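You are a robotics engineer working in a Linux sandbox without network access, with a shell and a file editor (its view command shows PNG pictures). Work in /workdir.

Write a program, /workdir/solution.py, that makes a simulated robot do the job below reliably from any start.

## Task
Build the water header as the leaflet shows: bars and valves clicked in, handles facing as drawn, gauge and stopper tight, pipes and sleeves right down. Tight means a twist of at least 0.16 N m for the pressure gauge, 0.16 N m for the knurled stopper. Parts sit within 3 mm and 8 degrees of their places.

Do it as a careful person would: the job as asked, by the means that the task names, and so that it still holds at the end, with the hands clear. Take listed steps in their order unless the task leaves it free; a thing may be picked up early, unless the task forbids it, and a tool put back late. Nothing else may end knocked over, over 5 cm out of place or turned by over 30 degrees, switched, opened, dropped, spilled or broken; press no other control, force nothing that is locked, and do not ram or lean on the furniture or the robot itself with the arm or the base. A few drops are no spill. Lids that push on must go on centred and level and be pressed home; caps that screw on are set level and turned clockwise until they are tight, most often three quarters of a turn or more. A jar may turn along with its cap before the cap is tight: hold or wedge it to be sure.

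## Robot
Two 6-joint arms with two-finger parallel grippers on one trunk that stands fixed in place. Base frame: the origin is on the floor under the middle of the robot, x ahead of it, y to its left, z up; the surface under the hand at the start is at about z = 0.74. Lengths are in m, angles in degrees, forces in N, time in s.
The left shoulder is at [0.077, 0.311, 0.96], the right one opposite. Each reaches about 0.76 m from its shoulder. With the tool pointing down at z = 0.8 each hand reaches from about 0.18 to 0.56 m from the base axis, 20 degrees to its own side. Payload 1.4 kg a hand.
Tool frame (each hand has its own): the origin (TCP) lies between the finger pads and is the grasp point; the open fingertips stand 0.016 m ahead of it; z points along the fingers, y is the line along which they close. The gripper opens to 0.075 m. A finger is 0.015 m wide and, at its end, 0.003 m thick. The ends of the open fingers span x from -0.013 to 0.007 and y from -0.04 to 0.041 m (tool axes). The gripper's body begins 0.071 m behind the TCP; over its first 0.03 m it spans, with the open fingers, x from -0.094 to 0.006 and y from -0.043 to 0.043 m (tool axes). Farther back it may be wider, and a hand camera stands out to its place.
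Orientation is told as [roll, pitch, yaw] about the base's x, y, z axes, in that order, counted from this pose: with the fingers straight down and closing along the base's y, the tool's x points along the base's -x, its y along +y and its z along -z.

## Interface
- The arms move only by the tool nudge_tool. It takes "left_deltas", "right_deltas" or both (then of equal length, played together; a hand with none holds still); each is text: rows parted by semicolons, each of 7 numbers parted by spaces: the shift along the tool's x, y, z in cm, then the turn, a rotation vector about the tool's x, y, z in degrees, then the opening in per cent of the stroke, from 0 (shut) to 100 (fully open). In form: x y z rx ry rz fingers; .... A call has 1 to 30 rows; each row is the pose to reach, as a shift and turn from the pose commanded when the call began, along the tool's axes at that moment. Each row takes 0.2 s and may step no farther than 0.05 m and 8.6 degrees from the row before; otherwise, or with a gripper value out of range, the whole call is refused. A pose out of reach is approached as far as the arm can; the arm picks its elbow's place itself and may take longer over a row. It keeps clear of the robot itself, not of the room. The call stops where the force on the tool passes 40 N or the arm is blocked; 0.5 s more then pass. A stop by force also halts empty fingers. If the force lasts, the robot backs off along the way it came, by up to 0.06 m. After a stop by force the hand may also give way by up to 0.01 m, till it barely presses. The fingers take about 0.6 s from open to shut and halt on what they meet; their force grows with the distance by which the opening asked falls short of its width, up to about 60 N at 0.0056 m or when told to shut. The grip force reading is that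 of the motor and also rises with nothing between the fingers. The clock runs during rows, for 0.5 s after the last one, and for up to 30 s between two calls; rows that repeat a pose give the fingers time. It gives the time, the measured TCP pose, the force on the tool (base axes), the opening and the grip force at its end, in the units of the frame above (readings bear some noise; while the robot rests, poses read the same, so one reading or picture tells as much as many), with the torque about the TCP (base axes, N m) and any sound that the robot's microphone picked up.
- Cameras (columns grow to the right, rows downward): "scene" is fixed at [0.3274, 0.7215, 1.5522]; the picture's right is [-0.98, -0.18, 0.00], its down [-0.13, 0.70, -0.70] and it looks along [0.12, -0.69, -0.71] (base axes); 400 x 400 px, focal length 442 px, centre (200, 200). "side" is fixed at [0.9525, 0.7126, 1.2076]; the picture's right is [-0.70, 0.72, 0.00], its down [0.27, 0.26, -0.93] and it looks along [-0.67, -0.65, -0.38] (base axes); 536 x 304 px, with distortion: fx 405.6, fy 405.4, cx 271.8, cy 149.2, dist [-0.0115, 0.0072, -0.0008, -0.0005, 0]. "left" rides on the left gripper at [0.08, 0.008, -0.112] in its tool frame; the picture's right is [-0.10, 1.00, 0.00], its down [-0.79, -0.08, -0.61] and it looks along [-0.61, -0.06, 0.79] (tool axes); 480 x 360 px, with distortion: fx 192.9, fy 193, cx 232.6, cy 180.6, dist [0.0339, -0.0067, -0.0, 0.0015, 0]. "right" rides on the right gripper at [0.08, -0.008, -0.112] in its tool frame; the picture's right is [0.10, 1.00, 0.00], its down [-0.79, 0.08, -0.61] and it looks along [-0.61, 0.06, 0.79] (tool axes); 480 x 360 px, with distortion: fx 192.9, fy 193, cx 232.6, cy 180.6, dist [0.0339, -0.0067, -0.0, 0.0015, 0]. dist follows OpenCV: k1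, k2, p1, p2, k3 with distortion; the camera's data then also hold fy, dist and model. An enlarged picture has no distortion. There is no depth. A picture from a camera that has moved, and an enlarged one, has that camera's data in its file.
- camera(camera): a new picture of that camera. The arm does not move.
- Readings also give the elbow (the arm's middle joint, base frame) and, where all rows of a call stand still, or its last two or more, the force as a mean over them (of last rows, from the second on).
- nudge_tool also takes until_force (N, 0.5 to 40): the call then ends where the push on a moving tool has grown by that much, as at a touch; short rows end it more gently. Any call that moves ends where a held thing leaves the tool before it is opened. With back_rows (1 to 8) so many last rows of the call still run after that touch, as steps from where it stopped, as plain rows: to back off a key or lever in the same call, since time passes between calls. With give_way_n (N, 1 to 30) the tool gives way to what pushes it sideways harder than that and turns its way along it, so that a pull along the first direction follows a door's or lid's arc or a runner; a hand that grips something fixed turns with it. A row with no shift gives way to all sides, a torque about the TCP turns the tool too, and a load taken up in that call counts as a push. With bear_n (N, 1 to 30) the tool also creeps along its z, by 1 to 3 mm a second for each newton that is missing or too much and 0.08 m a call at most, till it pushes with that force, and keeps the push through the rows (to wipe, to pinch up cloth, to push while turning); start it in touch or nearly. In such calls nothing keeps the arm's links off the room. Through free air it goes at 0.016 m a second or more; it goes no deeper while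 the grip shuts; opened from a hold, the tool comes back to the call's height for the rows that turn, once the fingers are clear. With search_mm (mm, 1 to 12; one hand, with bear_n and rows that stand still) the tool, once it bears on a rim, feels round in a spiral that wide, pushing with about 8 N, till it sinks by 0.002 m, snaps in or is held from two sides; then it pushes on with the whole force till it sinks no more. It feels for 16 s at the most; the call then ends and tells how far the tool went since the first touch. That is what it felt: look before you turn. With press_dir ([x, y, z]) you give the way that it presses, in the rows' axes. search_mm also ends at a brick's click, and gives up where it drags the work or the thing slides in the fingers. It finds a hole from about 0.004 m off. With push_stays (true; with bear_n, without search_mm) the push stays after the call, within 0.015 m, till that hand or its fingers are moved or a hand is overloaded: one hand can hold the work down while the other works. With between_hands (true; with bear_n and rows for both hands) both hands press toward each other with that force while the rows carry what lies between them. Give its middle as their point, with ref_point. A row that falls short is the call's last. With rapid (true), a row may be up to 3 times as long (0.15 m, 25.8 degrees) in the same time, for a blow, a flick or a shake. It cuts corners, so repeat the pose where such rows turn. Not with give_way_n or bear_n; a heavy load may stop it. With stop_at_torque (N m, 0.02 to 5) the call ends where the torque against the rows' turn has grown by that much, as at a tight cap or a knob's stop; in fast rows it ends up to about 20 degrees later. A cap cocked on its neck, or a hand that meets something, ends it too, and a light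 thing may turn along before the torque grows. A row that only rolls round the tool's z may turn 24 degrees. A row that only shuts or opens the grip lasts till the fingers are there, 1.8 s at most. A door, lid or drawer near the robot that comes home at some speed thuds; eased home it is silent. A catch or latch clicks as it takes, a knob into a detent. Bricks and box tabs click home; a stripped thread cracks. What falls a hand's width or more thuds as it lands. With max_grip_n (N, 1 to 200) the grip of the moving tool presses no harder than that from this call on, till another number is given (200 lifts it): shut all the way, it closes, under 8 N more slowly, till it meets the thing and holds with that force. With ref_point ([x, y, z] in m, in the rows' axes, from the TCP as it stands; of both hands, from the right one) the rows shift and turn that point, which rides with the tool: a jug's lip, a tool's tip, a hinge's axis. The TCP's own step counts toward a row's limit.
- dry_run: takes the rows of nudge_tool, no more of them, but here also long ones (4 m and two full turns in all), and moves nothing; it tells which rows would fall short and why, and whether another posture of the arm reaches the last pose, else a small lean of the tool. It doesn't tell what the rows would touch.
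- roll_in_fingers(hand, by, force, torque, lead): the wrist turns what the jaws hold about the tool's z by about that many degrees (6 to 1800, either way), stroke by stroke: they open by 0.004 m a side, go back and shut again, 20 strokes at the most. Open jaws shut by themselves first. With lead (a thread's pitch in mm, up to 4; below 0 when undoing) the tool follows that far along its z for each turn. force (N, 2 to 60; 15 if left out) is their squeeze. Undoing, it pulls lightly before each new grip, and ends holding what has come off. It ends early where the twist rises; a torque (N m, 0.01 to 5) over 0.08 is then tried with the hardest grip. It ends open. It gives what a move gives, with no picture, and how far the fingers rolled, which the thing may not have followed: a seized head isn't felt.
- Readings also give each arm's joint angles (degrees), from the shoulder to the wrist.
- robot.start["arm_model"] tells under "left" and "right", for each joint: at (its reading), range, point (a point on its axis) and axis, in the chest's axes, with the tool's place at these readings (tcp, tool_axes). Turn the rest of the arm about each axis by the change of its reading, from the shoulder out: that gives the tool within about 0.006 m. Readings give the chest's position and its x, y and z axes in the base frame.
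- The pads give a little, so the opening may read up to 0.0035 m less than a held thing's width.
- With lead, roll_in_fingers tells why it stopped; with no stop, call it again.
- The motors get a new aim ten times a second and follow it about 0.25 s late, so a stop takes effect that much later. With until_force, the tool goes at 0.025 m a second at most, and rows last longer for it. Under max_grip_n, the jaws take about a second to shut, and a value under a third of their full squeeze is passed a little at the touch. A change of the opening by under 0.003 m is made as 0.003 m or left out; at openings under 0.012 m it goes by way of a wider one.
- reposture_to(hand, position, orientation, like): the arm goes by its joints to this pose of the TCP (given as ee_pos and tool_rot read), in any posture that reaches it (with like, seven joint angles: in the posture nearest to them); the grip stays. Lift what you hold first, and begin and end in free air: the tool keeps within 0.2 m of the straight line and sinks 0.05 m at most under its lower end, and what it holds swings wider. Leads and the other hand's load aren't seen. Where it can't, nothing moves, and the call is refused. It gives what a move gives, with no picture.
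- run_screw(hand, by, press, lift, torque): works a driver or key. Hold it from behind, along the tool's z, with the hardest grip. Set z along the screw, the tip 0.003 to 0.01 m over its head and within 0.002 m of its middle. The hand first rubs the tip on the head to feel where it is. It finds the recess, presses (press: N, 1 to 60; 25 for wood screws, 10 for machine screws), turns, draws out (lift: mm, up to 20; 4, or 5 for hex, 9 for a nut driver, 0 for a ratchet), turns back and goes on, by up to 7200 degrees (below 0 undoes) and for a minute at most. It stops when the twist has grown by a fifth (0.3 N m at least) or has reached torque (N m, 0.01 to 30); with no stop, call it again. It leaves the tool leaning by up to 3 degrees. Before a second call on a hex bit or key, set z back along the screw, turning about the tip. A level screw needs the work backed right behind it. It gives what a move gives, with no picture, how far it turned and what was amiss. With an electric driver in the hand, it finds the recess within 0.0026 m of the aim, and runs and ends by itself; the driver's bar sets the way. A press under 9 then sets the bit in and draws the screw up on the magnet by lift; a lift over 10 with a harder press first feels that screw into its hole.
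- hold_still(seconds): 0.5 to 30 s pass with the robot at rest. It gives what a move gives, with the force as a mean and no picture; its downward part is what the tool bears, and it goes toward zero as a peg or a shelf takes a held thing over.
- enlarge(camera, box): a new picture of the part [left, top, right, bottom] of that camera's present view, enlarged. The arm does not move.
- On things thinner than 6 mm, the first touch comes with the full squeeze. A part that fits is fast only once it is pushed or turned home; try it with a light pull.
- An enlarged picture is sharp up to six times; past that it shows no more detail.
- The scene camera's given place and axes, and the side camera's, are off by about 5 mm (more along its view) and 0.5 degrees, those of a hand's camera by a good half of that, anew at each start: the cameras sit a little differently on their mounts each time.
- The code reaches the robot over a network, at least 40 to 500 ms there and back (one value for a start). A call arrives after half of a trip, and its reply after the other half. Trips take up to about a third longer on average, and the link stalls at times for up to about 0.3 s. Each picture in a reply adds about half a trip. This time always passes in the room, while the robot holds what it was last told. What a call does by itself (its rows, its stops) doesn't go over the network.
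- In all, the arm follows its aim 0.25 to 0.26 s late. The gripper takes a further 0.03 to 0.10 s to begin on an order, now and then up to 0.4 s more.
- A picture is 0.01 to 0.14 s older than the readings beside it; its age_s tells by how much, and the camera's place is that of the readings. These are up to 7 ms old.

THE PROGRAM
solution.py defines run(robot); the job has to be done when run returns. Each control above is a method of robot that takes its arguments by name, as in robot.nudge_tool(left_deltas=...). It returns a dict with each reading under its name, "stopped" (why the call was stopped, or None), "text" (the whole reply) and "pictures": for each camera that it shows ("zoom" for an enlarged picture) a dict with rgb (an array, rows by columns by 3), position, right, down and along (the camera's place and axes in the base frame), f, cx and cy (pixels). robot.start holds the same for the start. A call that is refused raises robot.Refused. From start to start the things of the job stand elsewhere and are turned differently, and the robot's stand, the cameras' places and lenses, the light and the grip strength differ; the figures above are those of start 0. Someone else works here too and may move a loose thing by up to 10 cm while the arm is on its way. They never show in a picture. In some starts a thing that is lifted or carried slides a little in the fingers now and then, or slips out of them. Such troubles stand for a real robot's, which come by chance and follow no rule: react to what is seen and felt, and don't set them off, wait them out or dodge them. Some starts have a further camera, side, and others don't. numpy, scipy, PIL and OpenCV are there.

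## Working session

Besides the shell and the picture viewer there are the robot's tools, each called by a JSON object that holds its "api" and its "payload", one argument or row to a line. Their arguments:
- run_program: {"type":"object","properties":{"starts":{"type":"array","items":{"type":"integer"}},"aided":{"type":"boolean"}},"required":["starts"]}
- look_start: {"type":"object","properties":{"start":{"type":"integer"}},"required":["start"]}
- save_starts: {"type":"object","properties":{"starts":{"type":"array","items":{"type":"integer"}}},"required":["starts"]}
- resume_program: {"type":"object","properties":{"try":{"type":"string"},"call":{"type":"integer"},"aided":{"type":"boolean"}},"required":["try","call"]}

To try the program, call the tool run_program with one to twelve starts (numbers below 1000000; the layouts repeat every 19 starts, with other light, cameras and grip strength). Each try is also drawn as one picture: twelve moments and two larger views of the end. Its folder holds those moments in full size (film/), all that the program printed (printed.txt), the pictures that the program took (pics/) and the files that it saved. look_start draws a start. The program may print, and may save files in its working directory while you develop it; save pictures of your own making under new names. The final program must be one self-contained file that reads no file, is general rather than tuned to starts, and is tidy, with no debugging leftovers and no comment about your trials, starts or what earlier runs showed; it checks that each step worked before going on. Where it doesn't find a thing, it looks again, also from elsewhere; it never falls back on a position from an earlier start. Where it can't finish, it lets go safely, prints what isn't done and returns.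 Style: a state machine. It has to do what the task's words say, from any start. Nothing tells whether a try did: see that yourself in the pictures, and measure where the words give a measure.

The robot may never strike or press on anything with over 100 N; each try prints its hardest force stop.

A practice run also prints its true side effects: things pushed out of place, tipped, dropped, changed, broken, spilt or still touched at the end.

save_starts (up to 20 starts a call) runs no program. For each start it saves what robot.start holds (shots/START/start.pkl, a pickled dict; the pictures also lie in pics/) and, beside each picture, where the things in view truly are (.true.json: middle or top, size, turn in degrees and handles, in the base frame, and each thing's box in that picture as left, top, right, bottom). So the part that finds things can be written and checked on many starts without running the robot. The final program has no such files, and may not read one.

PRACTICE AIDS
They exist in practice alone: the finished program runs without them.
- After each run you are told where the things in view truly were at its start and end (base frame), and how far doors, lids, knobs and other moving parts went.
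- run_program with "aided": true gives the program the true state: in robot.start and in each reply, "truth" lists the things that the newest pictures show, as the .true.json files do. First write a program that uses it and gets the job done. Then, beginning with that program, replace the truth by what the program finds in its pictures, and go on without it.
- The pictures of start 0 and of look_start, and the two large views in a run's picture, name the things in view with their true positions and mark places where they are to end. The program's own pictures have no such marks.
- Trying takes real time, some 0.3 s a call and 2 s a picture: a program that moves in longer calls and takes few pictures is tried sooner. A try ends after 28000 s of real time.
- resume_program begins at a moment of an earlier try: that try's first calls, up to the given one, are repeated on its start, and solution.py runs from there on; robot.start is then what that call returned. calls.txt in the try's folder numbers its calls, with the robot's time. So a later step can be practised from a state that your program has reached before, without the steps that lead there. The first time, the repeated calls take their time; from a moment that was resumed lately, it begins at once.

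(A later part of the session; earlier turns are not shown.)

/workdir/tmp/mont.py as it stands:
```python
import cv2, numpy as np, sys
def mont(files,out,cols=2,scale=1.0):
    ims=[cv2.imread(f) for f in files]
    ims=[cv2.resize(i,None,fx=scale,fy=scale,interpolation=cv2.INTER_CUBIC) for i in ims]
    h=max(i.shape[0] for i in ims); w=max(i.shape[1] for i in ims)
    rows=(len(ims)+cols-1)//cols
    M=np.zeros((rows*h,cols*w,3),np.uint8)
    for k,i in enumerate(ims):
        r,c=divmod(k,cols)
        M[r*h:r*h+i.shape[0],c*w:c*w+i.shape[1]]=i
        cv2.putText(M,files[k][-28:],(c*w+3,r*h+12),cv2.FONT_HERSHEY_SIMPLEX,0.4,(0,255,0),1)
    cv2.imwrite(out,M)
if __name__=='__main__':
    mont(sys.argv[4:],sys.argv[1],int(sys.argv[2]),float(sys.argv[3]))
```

View /workdir/tmp/m.png

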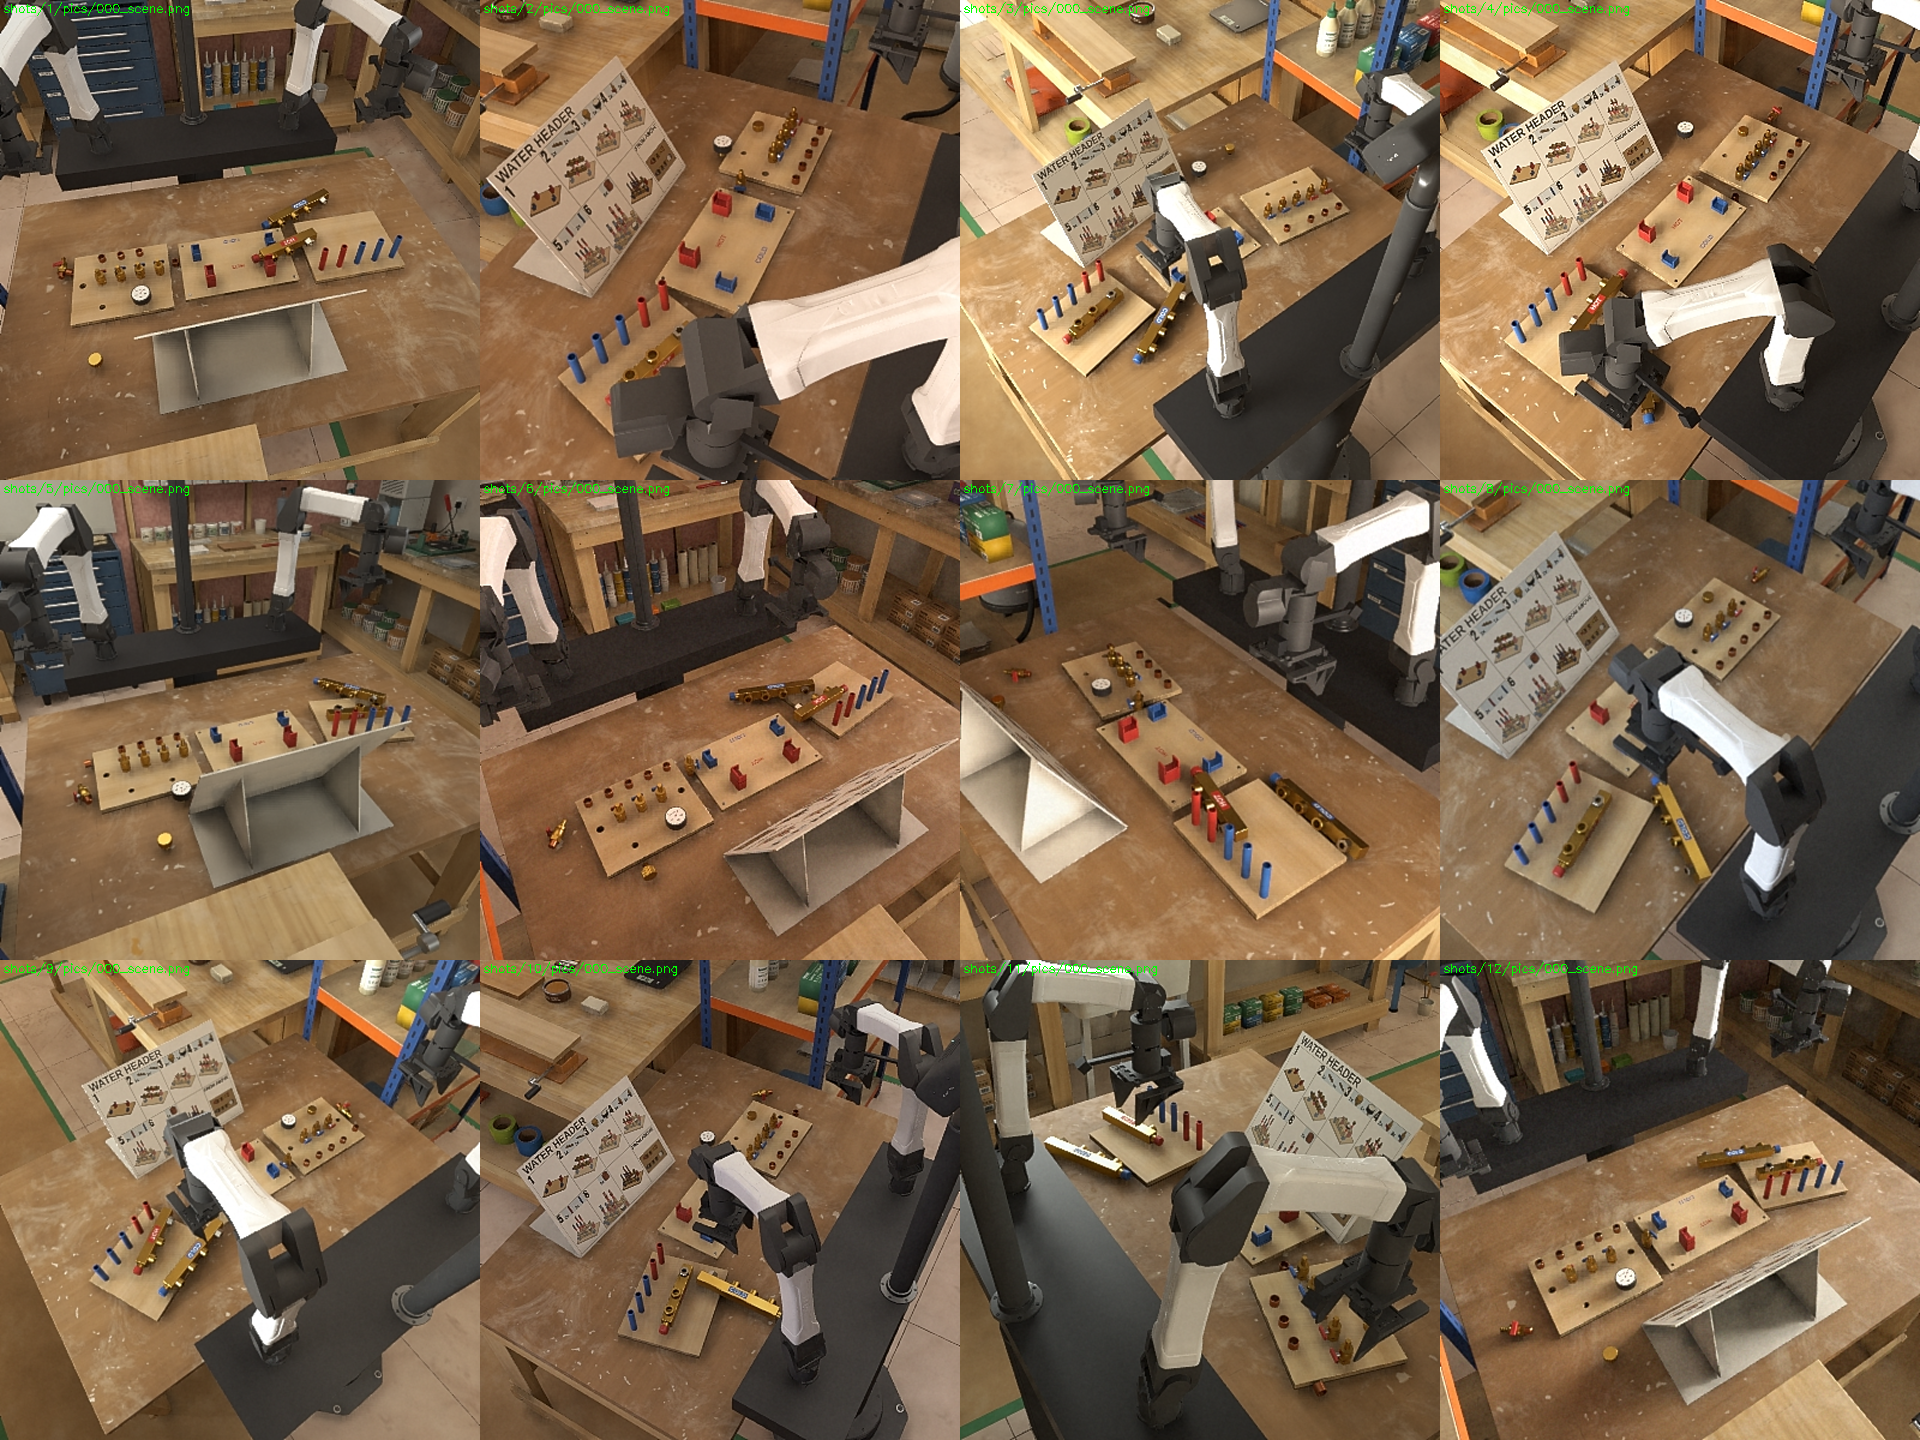

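```bash
cd /workdir; cat > solution.py <<'E'
import numpy as np, pickle, json, time
from scipy.spatial.transform import Rotation as Rot
R0=np.diag([-1.,1,-1])
def rpy(r): return Rot.from_euler('xyz',r,degrees=True).as_matrix()@R0
class A:
    def __init__(s,robot):
        s.r=robot; s.last=robot.start
        s.cmd={h:(np.array(s.last[h+'_ee_pos']),rpy(s.last[h+'_tool_rot'])) for h in('left','right')}
    def go(s,h,p,R,g=100):
        p0,Ra=s.cmd[h]; p=np.array(p)
        d=Ra.T@(p-p0); rv=Rot.from_matrix(Ra.T@R).as_rotvec(degrees=True)
        n=int(max(np.linalg.norm(d)/0.04,np.linalg.norm(rv)/8))+1
        rows=['%.3f %.3f %.3f %.3f %.3f %.3f %.1f'%(*(d*100*k/n),*(rv*k/n),g) for k in list(range(1,n+1))+[n]]
        s.last=s.r.nudge_tool(**{h+'_deltas':';'.join(rows)})
        s.cmd[h]=(p,R)
        print('GO',h,p,'\n',s.last['text'],list(s.last.keys()),list(s.last['pictures'].keys()))
def run(robot):
    a=A(robot)
    print(robot.start.get('truth'))
    print([x for x in dir(robot) if not x.startswith('_')])
    a.go('right',[0.48,-0.1,1.0],rpy([0,-25,0]))
    print(a.last.get('truth'))
    a.go('right',[0.56,0.0,1.02],rpy([0,-50,0]))
    r=robot.enlarge(camera='right',box=[120,0,360,180])
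    print(r['text'],r.keys(),{k:(v if k!='rgb' else v.shape) for k,v in r['pictures']['zoom'].items()})
    r=robot.enlarge(camera='right',box=[120,90,360,270])
    r=robot.enlarge(camera='scene',box=[0,80,160,320])
    print({k:(v if k!='rgb' else v.shape) for k,v in r['pictures']['zoom'].items()})
    r=robot.enlarge(camera='scene',box=[160,90,280,190])
    print(r.get('truth'))
    r=robot.camera(camera='left')
    print(r['text'],r.keys())
E
```

```text
(no output)
```

{"api": "run_program", "payload": {
  "starts": [0],
  "aided": true
}}

```text
start 0: the program ran to its end; ended at 5 s after 7 calls; force stops 0; side effects: none; picture: runs/002_start0/film.png
truly, at the start (base frame, m): blue pipe stub middle [0.454, 0.39, 0.796], turned -82.0 degrees; copper sleeve middle [0.349, -0.457, 0.764], turned -96.0 degrees; blue pipe stub middle [0.461, 0.34, 0.796], turned -82.0 degrees; copper sleeve middle [0.354, -0.407, 0.764], turned -96.0 degrees; blue pipe stub middle [0.468, 0.291, 0.796], turned -82.0 degrees; copper sleeve middle [0.359, -0.358, 0.764], turned -96.0 degrees; red pipe stub middle [0.475, 0.241, 0.796], turned -82.0 degrees; copper sleeve middle [0.364, -0.308, 0.764], turned -96.0 degrees; red pipe stub middle [0.482, 0.192, 0.796], turned -82.0 degrees; copper sleeve middle [0.369, -0.258, 0.764], turned -96.0 degrees; cold water bar middle [0.235, 0.232, 0.763], turned 138.0 degrees; blue handled valve middle [0.488, -0.188, 0.76], turned -3.0 degrees; blue handled valve middle [0.433, -0.315, 0.778], turned -96.0 degrees; blue handled valve middle [0.428, -0.364, 0.778], turned -96.0 degrees; hot water bar middle [0.404, 0.194, 0.77], turned -66.0 degrees; red handled valve middle [0.423, -0.414, 0.778], turned -96.0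 degrees
truly, at the end (base frame, m): blue pipe stub middle [0.454, 0.39, 0.796], turned -82.0 degrees; copper sleeve middle [0.349, -0.457, 0.764], turned -96.0 degrees; blue pipe stub middle [0.461, 0.34, 0.796], turned -82.0 degrees; copper sleeve middle [0.354, -0.407, 0.764], turned -96.0 degrees; blue pipe stub middle [0.468, 0.291, 0.796], turned -82.0 degrees; copper sleeve middle [0.359, -0.358, 0.764], turned -96.0 degrees; red pipe stub middle [0.475, 0.241, 0.796], turned -82.0 degrees; copper sleeve middle [0.364, -0.308, 0.764], turned -96.0 degrees; red pipe stub middle [0.482, 0.192, 0.796], turned -82.0 degrees; copper sleeve middle [0.369, -0.258, 0.764], turned -96.0 degrees; cold water bar middle [0.235, 0.232, 0.763], turned 138.0 degrees; blue handled valve middle [0.488, -0.188, 0.76], turned -3.0 degrees; blue handled valve middle [0.433, -0.315, 0.778], turned -96.0 degrees; blue handled valve middle [0.428, -0.364, 0.778], turned -96.0 degrees; hot water bar middle [0.404, 0.194, 0.77], turned -66.0 degrees; red handled valve middle [0.423, -0.414, 0.778], turned -96.0 degrees
9]), 'f': 736.0, 'cx': 333.3, 'cy': 200.0, 'age_s': 0.066, 'rgb': (400, 400, 3)}
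[{'name': 'blue pipe stub', 'centre': [0.454, 0.39, 0.796], 'size': [0.016, 0.016, 0.08], 'yaw': -82.0, 'tilt': 0, 'foot_top_z': [0.756, 0.836]}, {'name': 'copper sleeve', 'centre': [0.349, -0.457, 0.764], 'size': [0.02, 0.02, 0.016], 'yaw': -96.0, 'tilt': 0, 'foot_top_z': [0.756, 0.772]}, {'name': 'blue pipe stub', 'centre': [0.461, 0.34, 0.796], 'size': [0.016, 0.016, 0.08], 'yaw': -82.0, 'tilt': 0, 'foot_top_z': [0.756, 0.836]}, {'name': 'copper sleeve', 'centre': [0.354, -0.407, 0.764], 'size': [0.02, 0.02, 0.016], 'yaw': -96.0, 'tilt': 0, 'foot_top_z': [0.756, 0.772]}, {'name': 'blue pipe stub', 'centre': [0.468, 0.291, 0.796], 'size': [0.016, 0.016, 0.08], 'yaw': -82.0, 'tilt': 0, 'foot_top_z': [0.756, 0.836]}, {'name': 'copper sleeve', 'centre': [0.359, -0.358, 0.764], 'size': [0.02, 0.02, 0.016], 'yaw': -96.0, 'tilt': 0, 'foot_top_z': [0.756, 0.772]}, {'name': 'red pipe stub', 'centre': [0.475, 0.241, 0.796], 'size': [0.016, 0.016, 0.08], 'yaw': -82.0, 'tilt': 0, 'foot_top_z': [0.756, 0.836]}, {'name': 'copper sleeve', 'centre': [0.364, -0.308, 0.764], 'size': [0.02, 0.02, 0.016], 'yaw': -96.0, 'tilt': 0, 'foot_top_z': [0.756, 0.772]}, {'name': 'red pipe stub', 'centre': [0.482, 0.192, 0.796], 'size': [0.016, 0.016, 0.08], 'yaw': -82.0, 'tilt': 0, 'foot_top_z': [0.756, 0.836]}, {'name': 'copper sleeve', 'centre': [0.369, -0.258, 0.764], 'size': [0.02, 0.02, 0.016], 'yaw': -96.0, 'tilt': 0, 'foot_top_z': [0.756, 0.772]}, {'name': 'cold water bar', 'centre': [0.235, 0.232, 0.763], 'size': [0.246, 0.028, 0.042], 'yaw': 138.0, 'tilt': 86, 'foot_top_z': [0.739, 0.787]}, {'name': 'blue handled valve', 'centre': [0.488, -0.188, 0.76], 'size': [0.029, 0.036, 0.068], 'yaw': -3.0, 'tilt': 81, 'foot_top_z': [0.734, 0.786]}, {'name': 'blue handled valve', 'centre': [0.433, -0.315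, 0.778], 'size': [0.029, 0.036, 0.068], 'yaw': -96.0, 'tilt': 0, 'foot_top_z': [0.744, 0.812]}, {'name': 'blue handled valve', 'centre': [0.428, -0.364, 0.778], 'size': [0.029, 0.036, 0.068], 'yaw': -96.0, 'tilt': 0, 'foot_top_z': [0.744, 0.812]}, {'name': 'hot water bar', 'centre': [0.404, 0.194, 0.77], 'size': [0.196, 0.028, 0.042], 'yaw': -66.0, 'tilt': 90, 'foot_top_z': [0.756, 0.784]}, {'name': 'red handled valve', 'centre': [0.423, -0.414, 0.778], 'size': [0.029, 0.036, 0.068], 'yaw': -96.0, 'tilt': 0, 'foot_top_z': [0.744, 0.812]}]
taken dict_keys(['stopped', 'text', 'taken', 'truth', 'pictures'])
```

```bash
cd /workdir; ls -R runs | head -80; cut -c1-400 runs/002_start0/printed.txt; cat runs/002_start0/calls.txt | cut -c1-300
```

```text
runs:
002_start0

runs/002_start0:
calls.txt
film
film.png
pics
printed.txt
solution.py

runs/002_start0/film:
00_0s.png
01_0s.png
02_0s.png
03_5s.png
04_5s.png
05_5s.png
06_5s.png
07_5s.png
08_5s.png
09_5s.png
10_5s.png
11_5s.png

runs/002_start0/pics:
000_left.json
000_left.png
000_right.json
000_right.png
000_scene.json
000_scene.png
000_side.json
000_side.png
003_zoom.json
003_zoom.png
004_zoom.json
004_zoom.png
005_zoom.json
005_zoom.png
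006_zoom.json
006_zoom.png
008_left.json
008_left.png
[{'name': 'blue pipe stub', 'centre': [0.454, 0.39, 0.796], 'size': [0.016, 0.016, 0.08], 'yaw': -82.0, 'tilt': 0, 'foot_top_z': [0.756, 0.836]}, {'name': 'copper sleeve', 'centre': [0.349, -0.457, 0.764], 'size': [0.02, 0.02, 0.016], 'yaw': -96.0, 'tilt': 0, 'foot_top_z': [0.756, 0.772]}, {'name': 'blue pipe stub', 'centre': [0.461, 0.34, 0.796], 'size': [0.016, 0.016, 0.08], 'yaw': -82.0, 'tilt'
['Refused', 'start']
GO right [ 0.48 -0.1   1.  ] 
 time_s: 3.0
left_ee_pos: [0.2625, 0.4633, 1.0177]
left_tool_rot: [0.4, 0.0, 0.6]
left_ft_force: [-0.1, 0.2, 0.2]
left_torque: [0.03, 0.01, -0.02]
left_gripper_width: 0.0749
left_gripper_force: 0.1
left_joint angles: [-33.4, 5.5, 0.0, 90.3, 84.0, 90.3, -32.8]
left_elbow: [0.098, 0.325, 1.2228]
right_ee_pos: [0.4809, -0.0987, 1.0057]
right_tool_rot: [1.0, -25.6, 0.7]
right_ft_force: [-8.0, -4.9, -4.9]
right_torque: [0.06, -0.05, 0.09]
right_gripper_width: 0.0749
right_gripper_force: 0.1
right_joint angles: [27.0, 32.4, 0.0, 57.7, 66.3, 100.1, 24.0]
right_elbow: [0.2039, -0.2271, 1.1831]
right joints allow a turn about the tool's z of: [90.0, -150.0]
chest position: [0.0, -0.0, 0.9599]
chest axes: [[1.0, 0.0, 0.0], [0.0, 1.0, 0.0], [0.0, 0.0, 1.0]] ['stopped', 'text', 'time_s', 'left_ee_pos', 'left_tool_rot', 'left_ft_force', 'left_torque', 'left_gripper_width', 'left_gripper_force', 'left_joint angles', 'left_elbow', 'right_ee_pos', 'right_tool_rot', 'right_ft_force', 'right_torque', 'right_gripper_width', 'right_gripper_force', 'right_joint angles', 'right_elbow', "right joint
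[{'name': 'blue pipe stub', 'centre': [0.454, 0.39, 0.796], 'size': [0.016, 0.016, 0.08], 'yaw': -82.0, 'tilt': 0, 'foot_top_z': [0.756, 0.836]}, {'name': 'copper sleeve', 'centre': [0.349, -0.457, 0.764], 'size': [0.02, 0.02, 0.016], 'yaw': -96.0, 'tilt': 0, 'foot_top_z': [0.756, 0.772]}, {'name': 'blue pipe stub', 'centre': [0.461, 0.34, 0.796], 'size': [0.016, 0.016, 0.08], 'yaw': -82.0, 'tilt'
GO right [0.56 0.   1.02] 
 time_s: 4.6
left_ee_pos: [0.2625, 0.4633, 1.0177]
left_tool_rot: [0.4, 0.0, 0.6]
left_ft_force: [-0.7, -0.5, -0.4]
left_torque: [-0.01, 0.01, -0.02]
left_gripper_width: 0.0749
left_gripper_force: 0.0
left_joint angles: [-33.4, 5.5, 0.0, 90.3, 84.0, 90.3, -32.8]
left_elbow: [0.098, 0.325, 1.2228]
right_ee_pos: [0.5492, -0.0058, 1.0223]
right_tool_rot: [0.0, -48.5, 0.5]
right_ft_force: [-8.3, -6.8, -2.8]
right_torque: [0.0, 0.08, 0.05]
right_gripper_width: 0.0749
right_gripper_force: 0.0
right_joint angles: [36.7, 42.1, 0.0, 47.0, 48.5, 116.2, 25.8]
right_elbow: [0.218, -0.182, 1.156]
right joints allow a turn about the tool's z of: [90.0, -140.0]
chest position: [0.0, -0.0, 0.9599]
chest axes: [[1.0, 0.0, 0.0], [0.0, 1.0, 0.0], [0.0, 0.0, 1.0]] ['stopped', 'text', 'time_s', 'left_ee_pos', 'left_tool_rot', 'left_ft_force', 'left_torque', 'left_gripper_width', 'left_gripper_force', 'left_joint angles', 'left_elbow', 'right_ee_pos', 'right_tool_rot', 'right_ft_force', 'right_torque', 'right_gripper_width', 'right_gripper_force', 'right_joint angles', 'right_elbow', "right joint
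2.02 times; it has an f, cx and cy of its own dict_keys(['stopped', 'text', '2.02 times; it has an f, cx and cy of its own', 'truth', 'pictures']) {'position': array([ 0.4129, -0.0143,  1.0349]), 'right': array([-0.0712,  0.9947, -0.0739]), 'down': array([0.0603, 0.0782, 0.9951]), 'along': array([ 0.9956,  0.0664, -0.0656]), 'f': 390.6, 'cx': 226.0, 'cy': 358.1, 'age_s': 0.016, 'rgb': (358, 480, 3
{'position': array([0.3274, 0.7215, 1.5522]), 'right': array([-0.984, -0.178,  0.   ]), 'down': array([-0.1271,  0.7025, -0.7003]), 'along': array([ 0.1247, -0.6891, -0.7139]), 'f': 736.0, 'cx': 333.3, 'cy': 200.0, 'age_s': 0.066, 'rgb': (400, 400, 3)}
[{'name': 'blue pipe stub', 'centre': [0.454, 0.39, 0.796], 'size': [0.016, 0.016, 0.08], 'yaw': -82.0, 'tilt': 0, 'foot_top_z': [0.756, 0.836]}, {'name': 'copper sleeve', 'centre': [0.349, -0.457, 0.764], 'size': [0.02, 0.02, 0.016], 'yaw': -96.0, 'tilt': 0, 'foot_top_z': [0.756, 0.772]}, {'name': 'blue pipe stub', 'centre': [0.461, 0.34, 0.796], 'size': [0.016, 0.016, 0.08], 'yaw': -82.0, 'tilt'
taken dict_keys(['stopped', 'text', 'taken', 'truth', 'pictures'])
1 3.0 s nudge_tool
2 4.6 s nudge_tool
3 4.7 s enlarge
4 4.8 s enlarge
5 4.9 s enlarge
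6 5.0 s enlarge
7 5.2 s camera
```

```bash
cd /workdir; grep -o "'right joint.\{0,200\}" runs/002_start0/printed.txt | head -2;  grep -o "\"right joint.\{0,300\}" runs/002_start0/printed.txt | head -2; python3 tmp/mont.py tmp/m.png 2 1.6 runs/002_start0/pics/00{3,4,5,6}_zoom.png
```

```text
"right joints allow a turn about the tool's z of", 'chest position', 'chest axes', 'truth', 'pictures'] []
"right joints allow a turn about the tool's z of", 'chest position', 'chest axes', 'truth', 'pictures'] []
```

View /workdir/tmp/m.png

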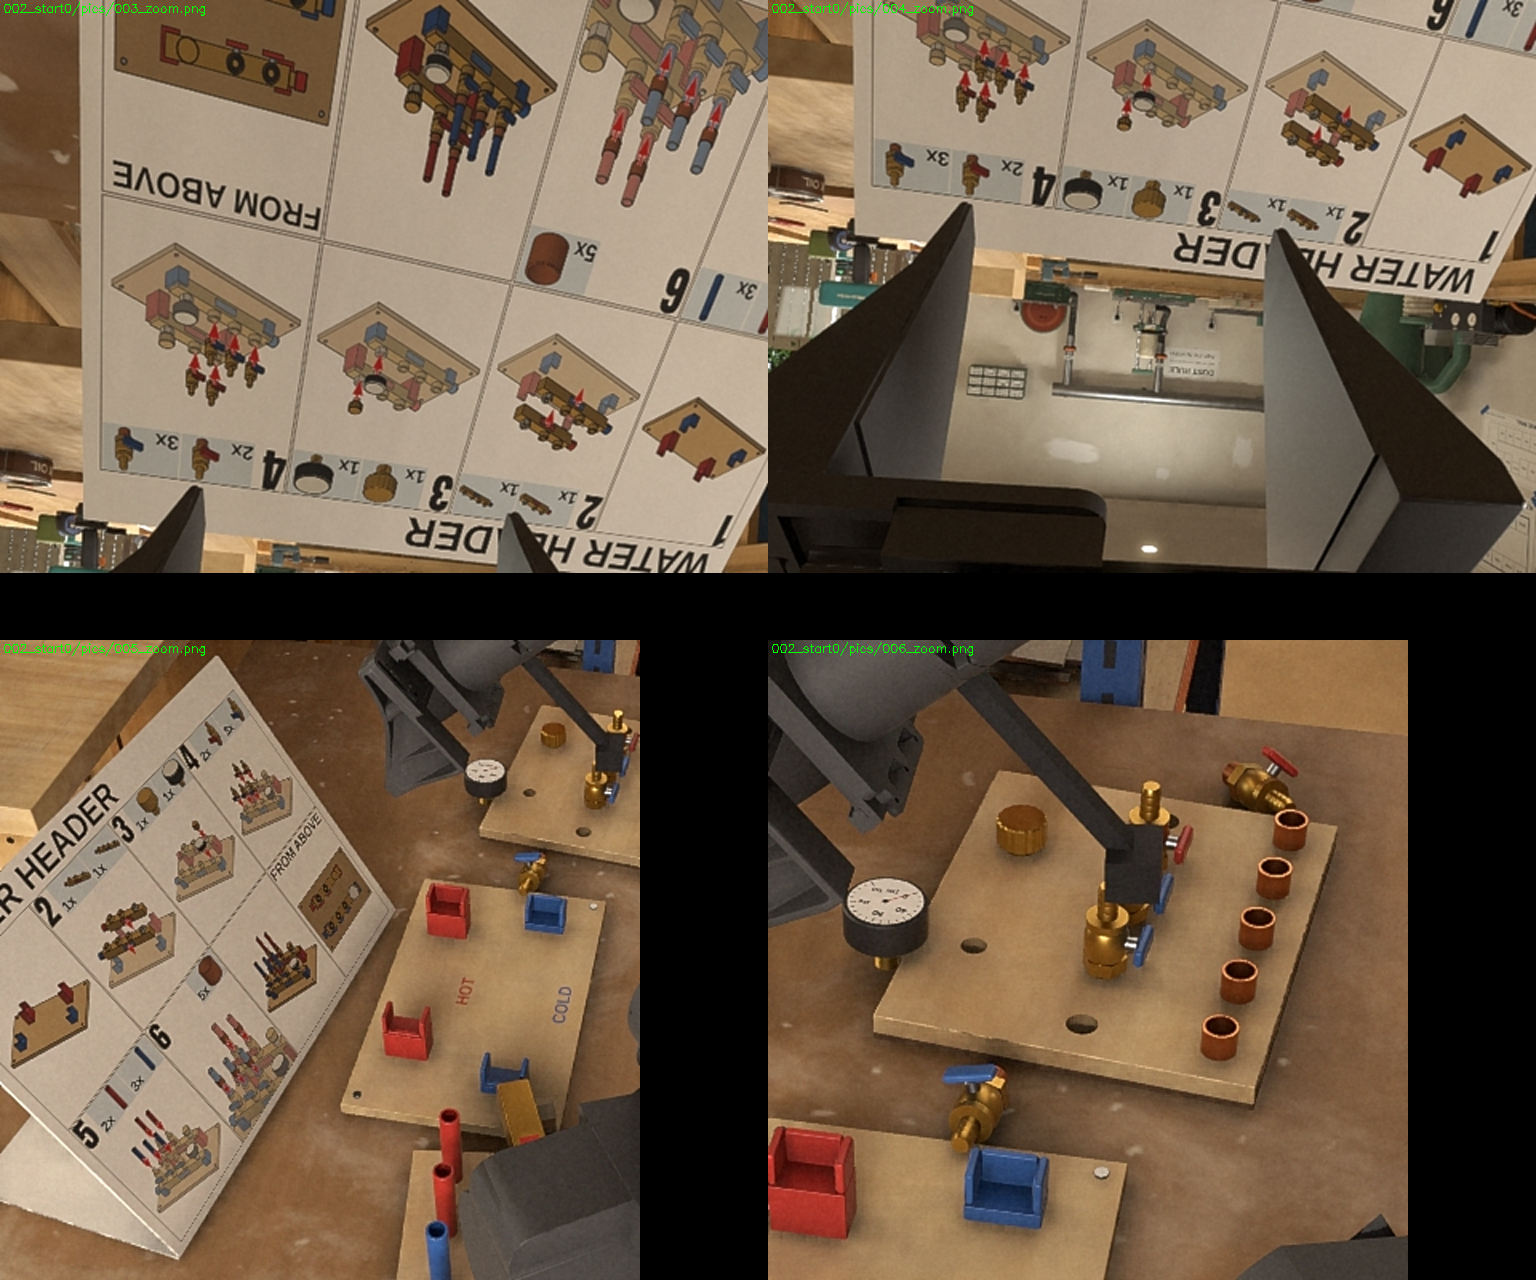

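```bash
cd /workdir; cat > solution.py <<'E'
import numpy as np, pickle, json, time, cv2
from scipy.spatial.transform import Rotation as Rot
R0=np.diag([-1.,1,-1])
def rpy(r): return Rot.from_euler('xyz',r,degrees=True).as_matrix()@R0
class A:
    def __init__(s,robot):
        s.r=robot; s.last=robot.start
        s.cmd={h:(np.array(s.last[h+'_ee_pos']),rpy(s.last[h+'_tool_rot'])) for h in('left','right')}
    def go(s,h,p,R,g=100):
        p0,Ra=s.cmd[h]; p=np.array(p)
        d=Ra.T@(p-p0); rv=Rot.from_matrix(Ra.T@R).as_rotvec(degrees=True)
        n=int(max(np.linalg.norm(d)/0.04,np.linalg.norm(rv)/8))+1
        rows=['%.3f %.3f %.3f %.3f %.3f %.3f %.1f'%(*(d*100*k/n),*(rv*k/n),g) for k in list(range(1,n+1))+[n]]
        s.last=s.r.nudge_tool(**{h+'_deltas':';'.join(rows)})
        s.cmd[h]=(p,R)
        L=s.last
        print('GO',h,p,L[h+'_ee_pos'],L[h+'_tool_rot'],L[h+'_ft_force'],L[h+'_joint angles'],L['stopped'])
    def zoom(s,h,pic,P,size):
        d=np.array(P)-pic['position']; z=d@pic['along']
        u=pic['cx']+pic['f']*(d@pic['right'])/z; v=pic['cy']+pic['f']*(d@pic['down'])/z
        w=max(40,size*pic['f']/z/2); hh=w*.75
        try: return s.r.enlarge(camera=h,box=[int(u-w),int(v-hh),int(u+w),int(v+hh)])
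        except s.r.Refused as e: print('refused',e)
def run(robot):
    a=A(robot)
    t=time.time()
    a.go('right',[0.48,-0.1,1.0],rpy([0,-25,0]))
    a.go('right',[0.56,0.02,1.0],rpy([0,-38,15]))
    pic=robot.camera(camera='right')['pictures']['right']
    for y in (0,60,120):
        for x in (110,170,230,290):
            r=robot.enlarge(camera='right',box=[x,y+20,x+100,y+95])
    print(time.time()-t)
    a.go('right',[0.44,-0.03,0.90],rpy([0,0,0]))
    pic=robot.camera(camera='right')['pictures']['right']
    a.go('right',[0.46,-0.03,0.95],rpy([0,30,0]))
    pic=robot.camera(camera='right')['pictures']['right']
    a.go('right',[0.47,-0.20,0.85],rpy([0,0,0]))
    pic=robot.camera(camera='right')['pictures']['right']
    a.zoom('right',pic,[0.488,-0.188,0.76],0.12)
    a.zoom('right',pic,[0.45,-0.12,0.77],0.12)
    a.zoom('right',pic,[0.54,-0.11,0.77],0.12)
    a.zoom('right',pic,[0.433,-0.315,0.778],0.12)
    a.zoom('right',pic,[0.57,-0.29,0.76],0.12)
    a.go('right',[0.42,-0.364,0.87],rpy([0,-20,0]))
    pic=robot.camera(camera='right')['pictures']['right']
    a.zoom('right',pic,[0.428,-0.364,0.778],0.1)
    a.zoom('right',pic,[0.359,-0.358,0.764],0.08)
    a.go('left',[0.30,0.25,0.88],rpy([0,0,0]))
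    pic=robot.camera(camera='left')['pictures']['left']
    a.zoom('left',pic,[0.404,0.194,0.77],0.25)
    a.go('left',[0.42,0.19,0.89],rpy([0,0,20]))
    pic=robot.camera(camera='left')['pictures']['left']
    a.zoom('left',pic,[0.404,0.194,0.77],0.25)
    a.zoom('left',pic,[0.43,0.13,0.77],0.1)
    a.zoom('left',pic,[0.38,0.25,0.77],0.1)
    print(time.time()-t)
E
```

```text
(no output)
```

{"api": "run_program", "payload": {
  "starts": [0]
}}

```text
start 0: the program ran to its end; ended at 18 s after 38 calls; force stops 0; side effects: mf valve1 is still touched; picture: runs/003_start0/film.png
truly, at the start (base frame, m): blue pipe stub middle [0.454, 0.39, 0.796], turned -82.0 degrees; copper sleeve middle [0.349, -0.457, 0.764], turned -96.0 degrees; blue pipe stub middle [0.461, 0.34, 0.796], turned -82.0 degrees; copper sleeve middle [0.354, -0.407, 0.764], turned -96.0 degrees; blue pipe stub middle [0.468, 0.291, 0.796], turned -82.0 degrees; copper sleeve middle [0.359, -0.358, 0.764], turned -96.0 degrees; red pipe stub middle [0.475, 0.241, 0.796], turned -82.0 degrees; copper sleeve middle [0.364, -0.308, 0.764], turned -96.0 degrees; red pipe stub middle [0.482, 0.192, 0.796], turned -82.0 degrees; copper sleeve middle [0.369, -0.258, 0.764], turned -96.0 degrees; cold water bar middle [0.235, 0.232, 0.763], turned 138.0 degrees; blue handled valve middle [0.488, -0.188, 0.76], turned -3.0 degrees; blue handled valve middle [0.433, -0.315, 0.778], turned -96.0 degrees; blue handled valve middle [0.428, -0.364, 0.778], turned -96.0 degrees; hot water bar middle [0.404, 0.194, 0.77], turned -66.0 degrees; red handled valve middle [0.423, -0.414, 0.778], turned -96.0 degrees
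truly, at the end (base frame, m): blue pipe stub middle [0.454, 0.39, 0.796], turned -82.0 degrees; copper sleeve middle [0.332, -0.552, 0.764], turned -94.0 degrees; blue pipe stub middle [0.461, 0.34, 0.796], turned -82.0 degrees; copper sleeve middle [0.335, -0.502, 0.764], turned -94.0 degrees; blue pipe stub middle [0.468, 0.291, 0.796], turned -82.0 degrees; copper sleeve middle [0.338, -0.452, 0.764], turned -94.0 degrees; red pipe stub middle [0.475, 0.241, 0.796], turned -82.0 degrees; copper sleeve middle [0.341, -0.402, 0.764], turned -94.0 degrees; red pipe stub middle [0.482, 0.192, 0.796], turned -82.0 degrees; copper sleeve middle [0.344, -0.352, 0.764], turned -93.0 degrees; cold water bar middle [0.235, 0.232, 0.763], turned 138.0 degrees; blue handled valve middle [0.488, -0.188, 0.76], turned -3.0 degrees; blue handled valve middle [0.409, -0.411, 0.779], turned -92.0 degrees; blue handled valve middle [0.407, -0.457, 0.778], turned -93.0 degrees; hot water bar middle [0.404, 0.194, 0.77], turned -66.0 degrees; red handled valve middle [0.404, -0.506, 0.778], turned -93.0 degrees
GO right [ 0.48 -0.1   1.  ] [0.4809, -0.0991, 1.0058] [1.0, -25.6, 0.7] [-7.7, -4.8, -4.8] [26.9, 32.3, 0.0, 57.8, 66.2, 100.0, 23.9] None
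GO right [0.56 0.02 1.  ] [0.5419, -0.0017, 1.0106] [2.5, -37.2, 10.4] [-2.4, -1.8, 1.4] [33.7, 56.6, 0.0, 17.8, 69.9, 101.4, 18.7] None
9.475163698196411
GO right [ 0.44 -0.03  0.9 ] [0.4238, -0.0415, 0.9042] [-0.2, 0.6, -1.2] [-0.3, 0.1, 0.3] [32.2, 54.3, 0.0, 42.6, 83.7, 89.8, 33.5] None
GO right [ 0.46 -0.03  0.95] [0.4238, -0.0417, 0.9098] [0.1, 1.4, -1.5] [-11.3, -6.0, -2.7] [32.0, 55.6, 0.0, 39.1, 86.5, 89.2, 33.4] None
GO right [ 0.47 -0.2   0.85] [0.4624, -0.2158, 0.809] [-0.1, -24.1, -3.1] [6.2, 1.7, -1.6] [12.9, 29.1, 0.0, 109.5, 18.2, 96.5, 14.6] None
refused -13 is not a number from 0 to 480
GO right [ 0.42  -0.364  0.87 ] [0.4019, -0.3697, 0.806] [2.5, -43.7, -4.2] [5.3, 1.0, -3.6] [-15.3, 11.8, 0.0, 147.2, -21.9, 79.9, -8.1] None
GO left [0.3  0.25 0.88] [0.2991, 0.249, 0.884] [-0.4, -0.4, -0.6] [0.8, 0.7, 3.3] [10.1, 7.2, 0.0, 119.2, 53.1, 89.6, 9.5] None
GO left [0.42 0.19 0.89] [0.4198, 0.1914, 0.8922] [-1.0, -0.8, 19.3] [-7.1, 3.1, -0.3] [13.0, 32.0, 0.0, 83.4, 63.4, 89.5, 32.3] None
36.8858060836792
```

```bash
cd /workdir; ls runs/003_start0/pics | grep png | tr '\n' ' '; python3 - <<'E'
import cv2,glob,numpy as np
fs=sorted(glob.glob('runs/003_start0/pics/*zoom.png'))[:12]
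ims=[cv2.rotate(cv2.imread(f),cv2.ROTATE_180) for f in fs][::-1]
ims=[cv2.resize(i,(480,360)) for i in ims]
cv2.imwrite('tmp/m.png',np.vstack([np.hstack(ims[i*4:i*4+4]) for i in range(3)]))
E
```

```text
000_left.png 000_right.png 000_scene.png 000_side.png 003_right.png 004_zoom.png 005_zoom.png 006_zoom.png 007_zoom.png 008_zoom.png 010_zoom.png 011_zoom.png 012_zoom.png 013_zoom.png 014_zoom.png 015_zoom.png 016_zoom.png 018_right.png 020_right.png 023_right.png 024_zoom.png 025_zoom.png 026_zoom.png 027_zoom.png 029_right.png 030_zoom.png 031_zoom.png 034_left.png 035_zoom.png 037_left.png 038_zoom.png 039_zoom.png 040_zoom.png 
```

View /workdir/tmp/m.png

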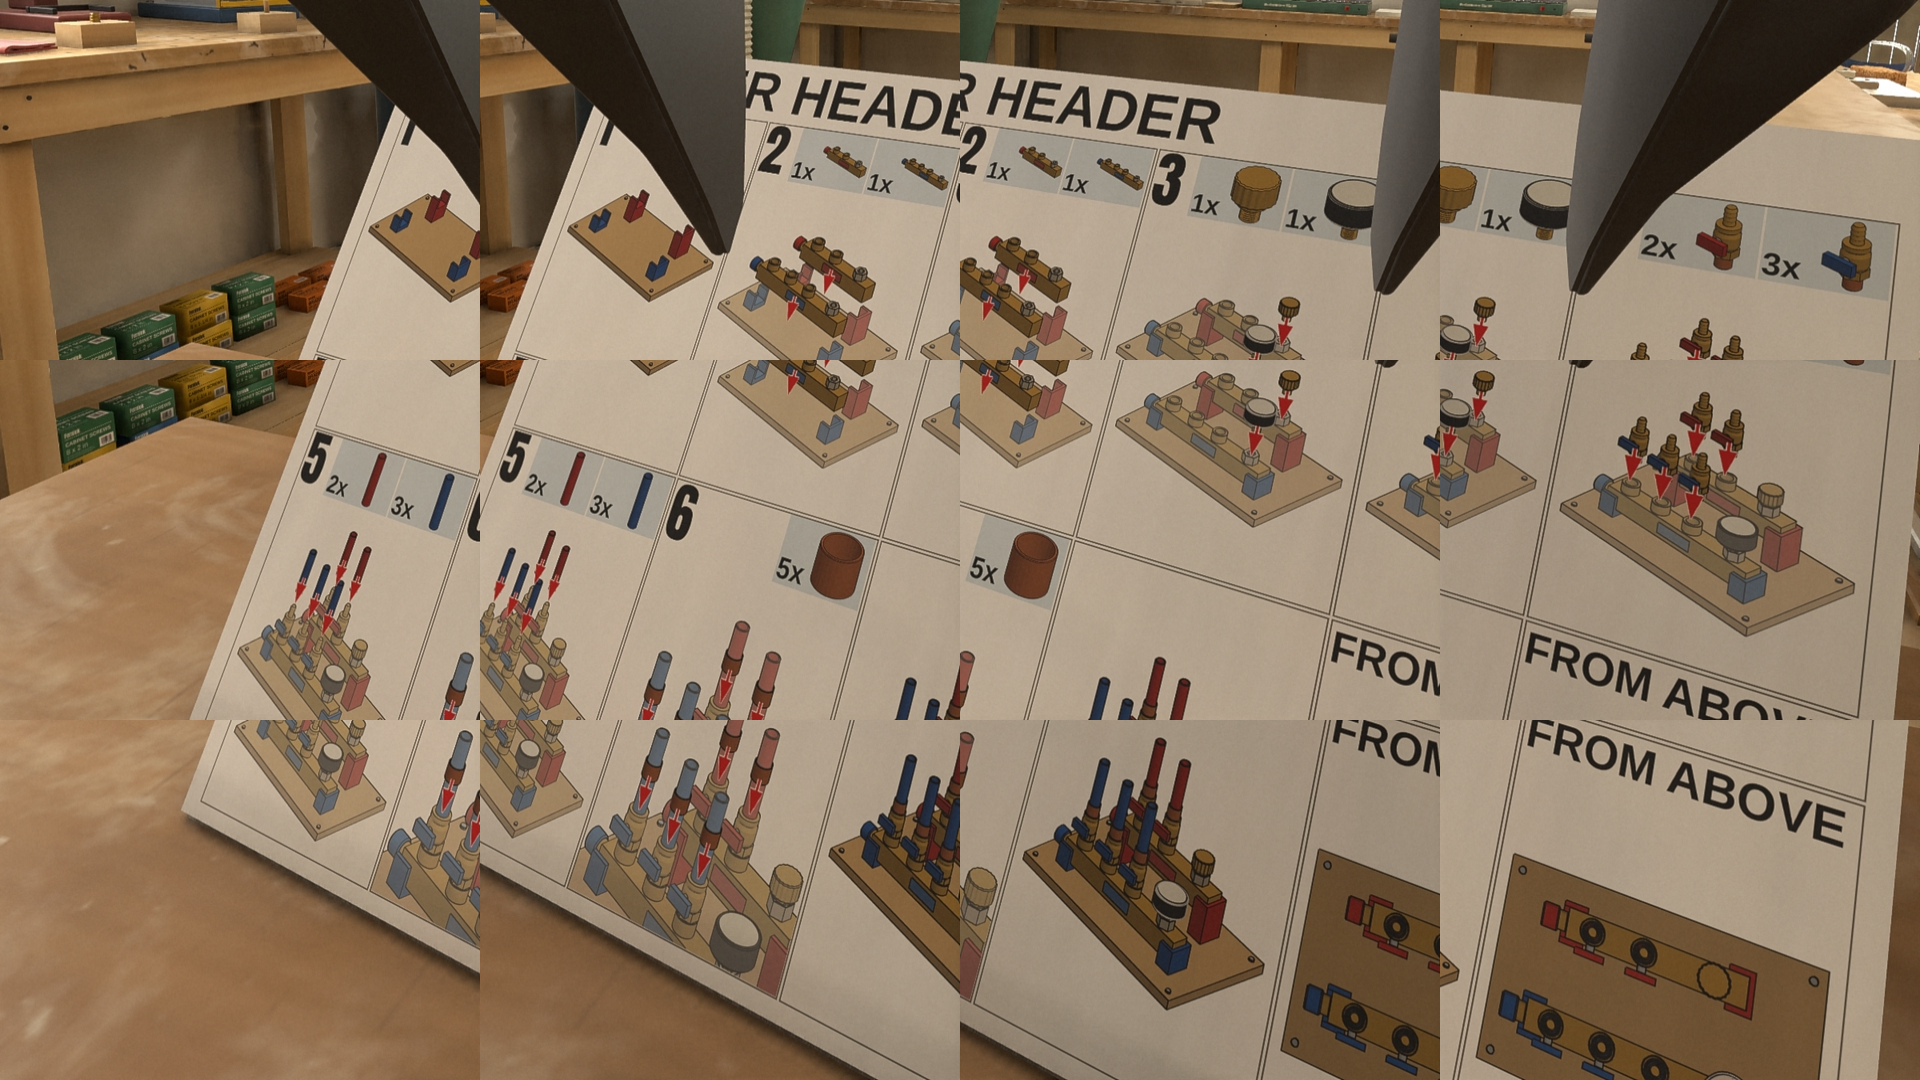

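```bash
cd /workdir; python3 tmp/mont.py tmp/m.png 4 1.0 runs/003_start0/pics/{018_right,023_right,024_zoom,025_zoom,026_zoom,027_zoom,034_left,035_zoom,037_left,038_zoom,039_zoom,040_zoom}.png
```

```text
(no output)
```

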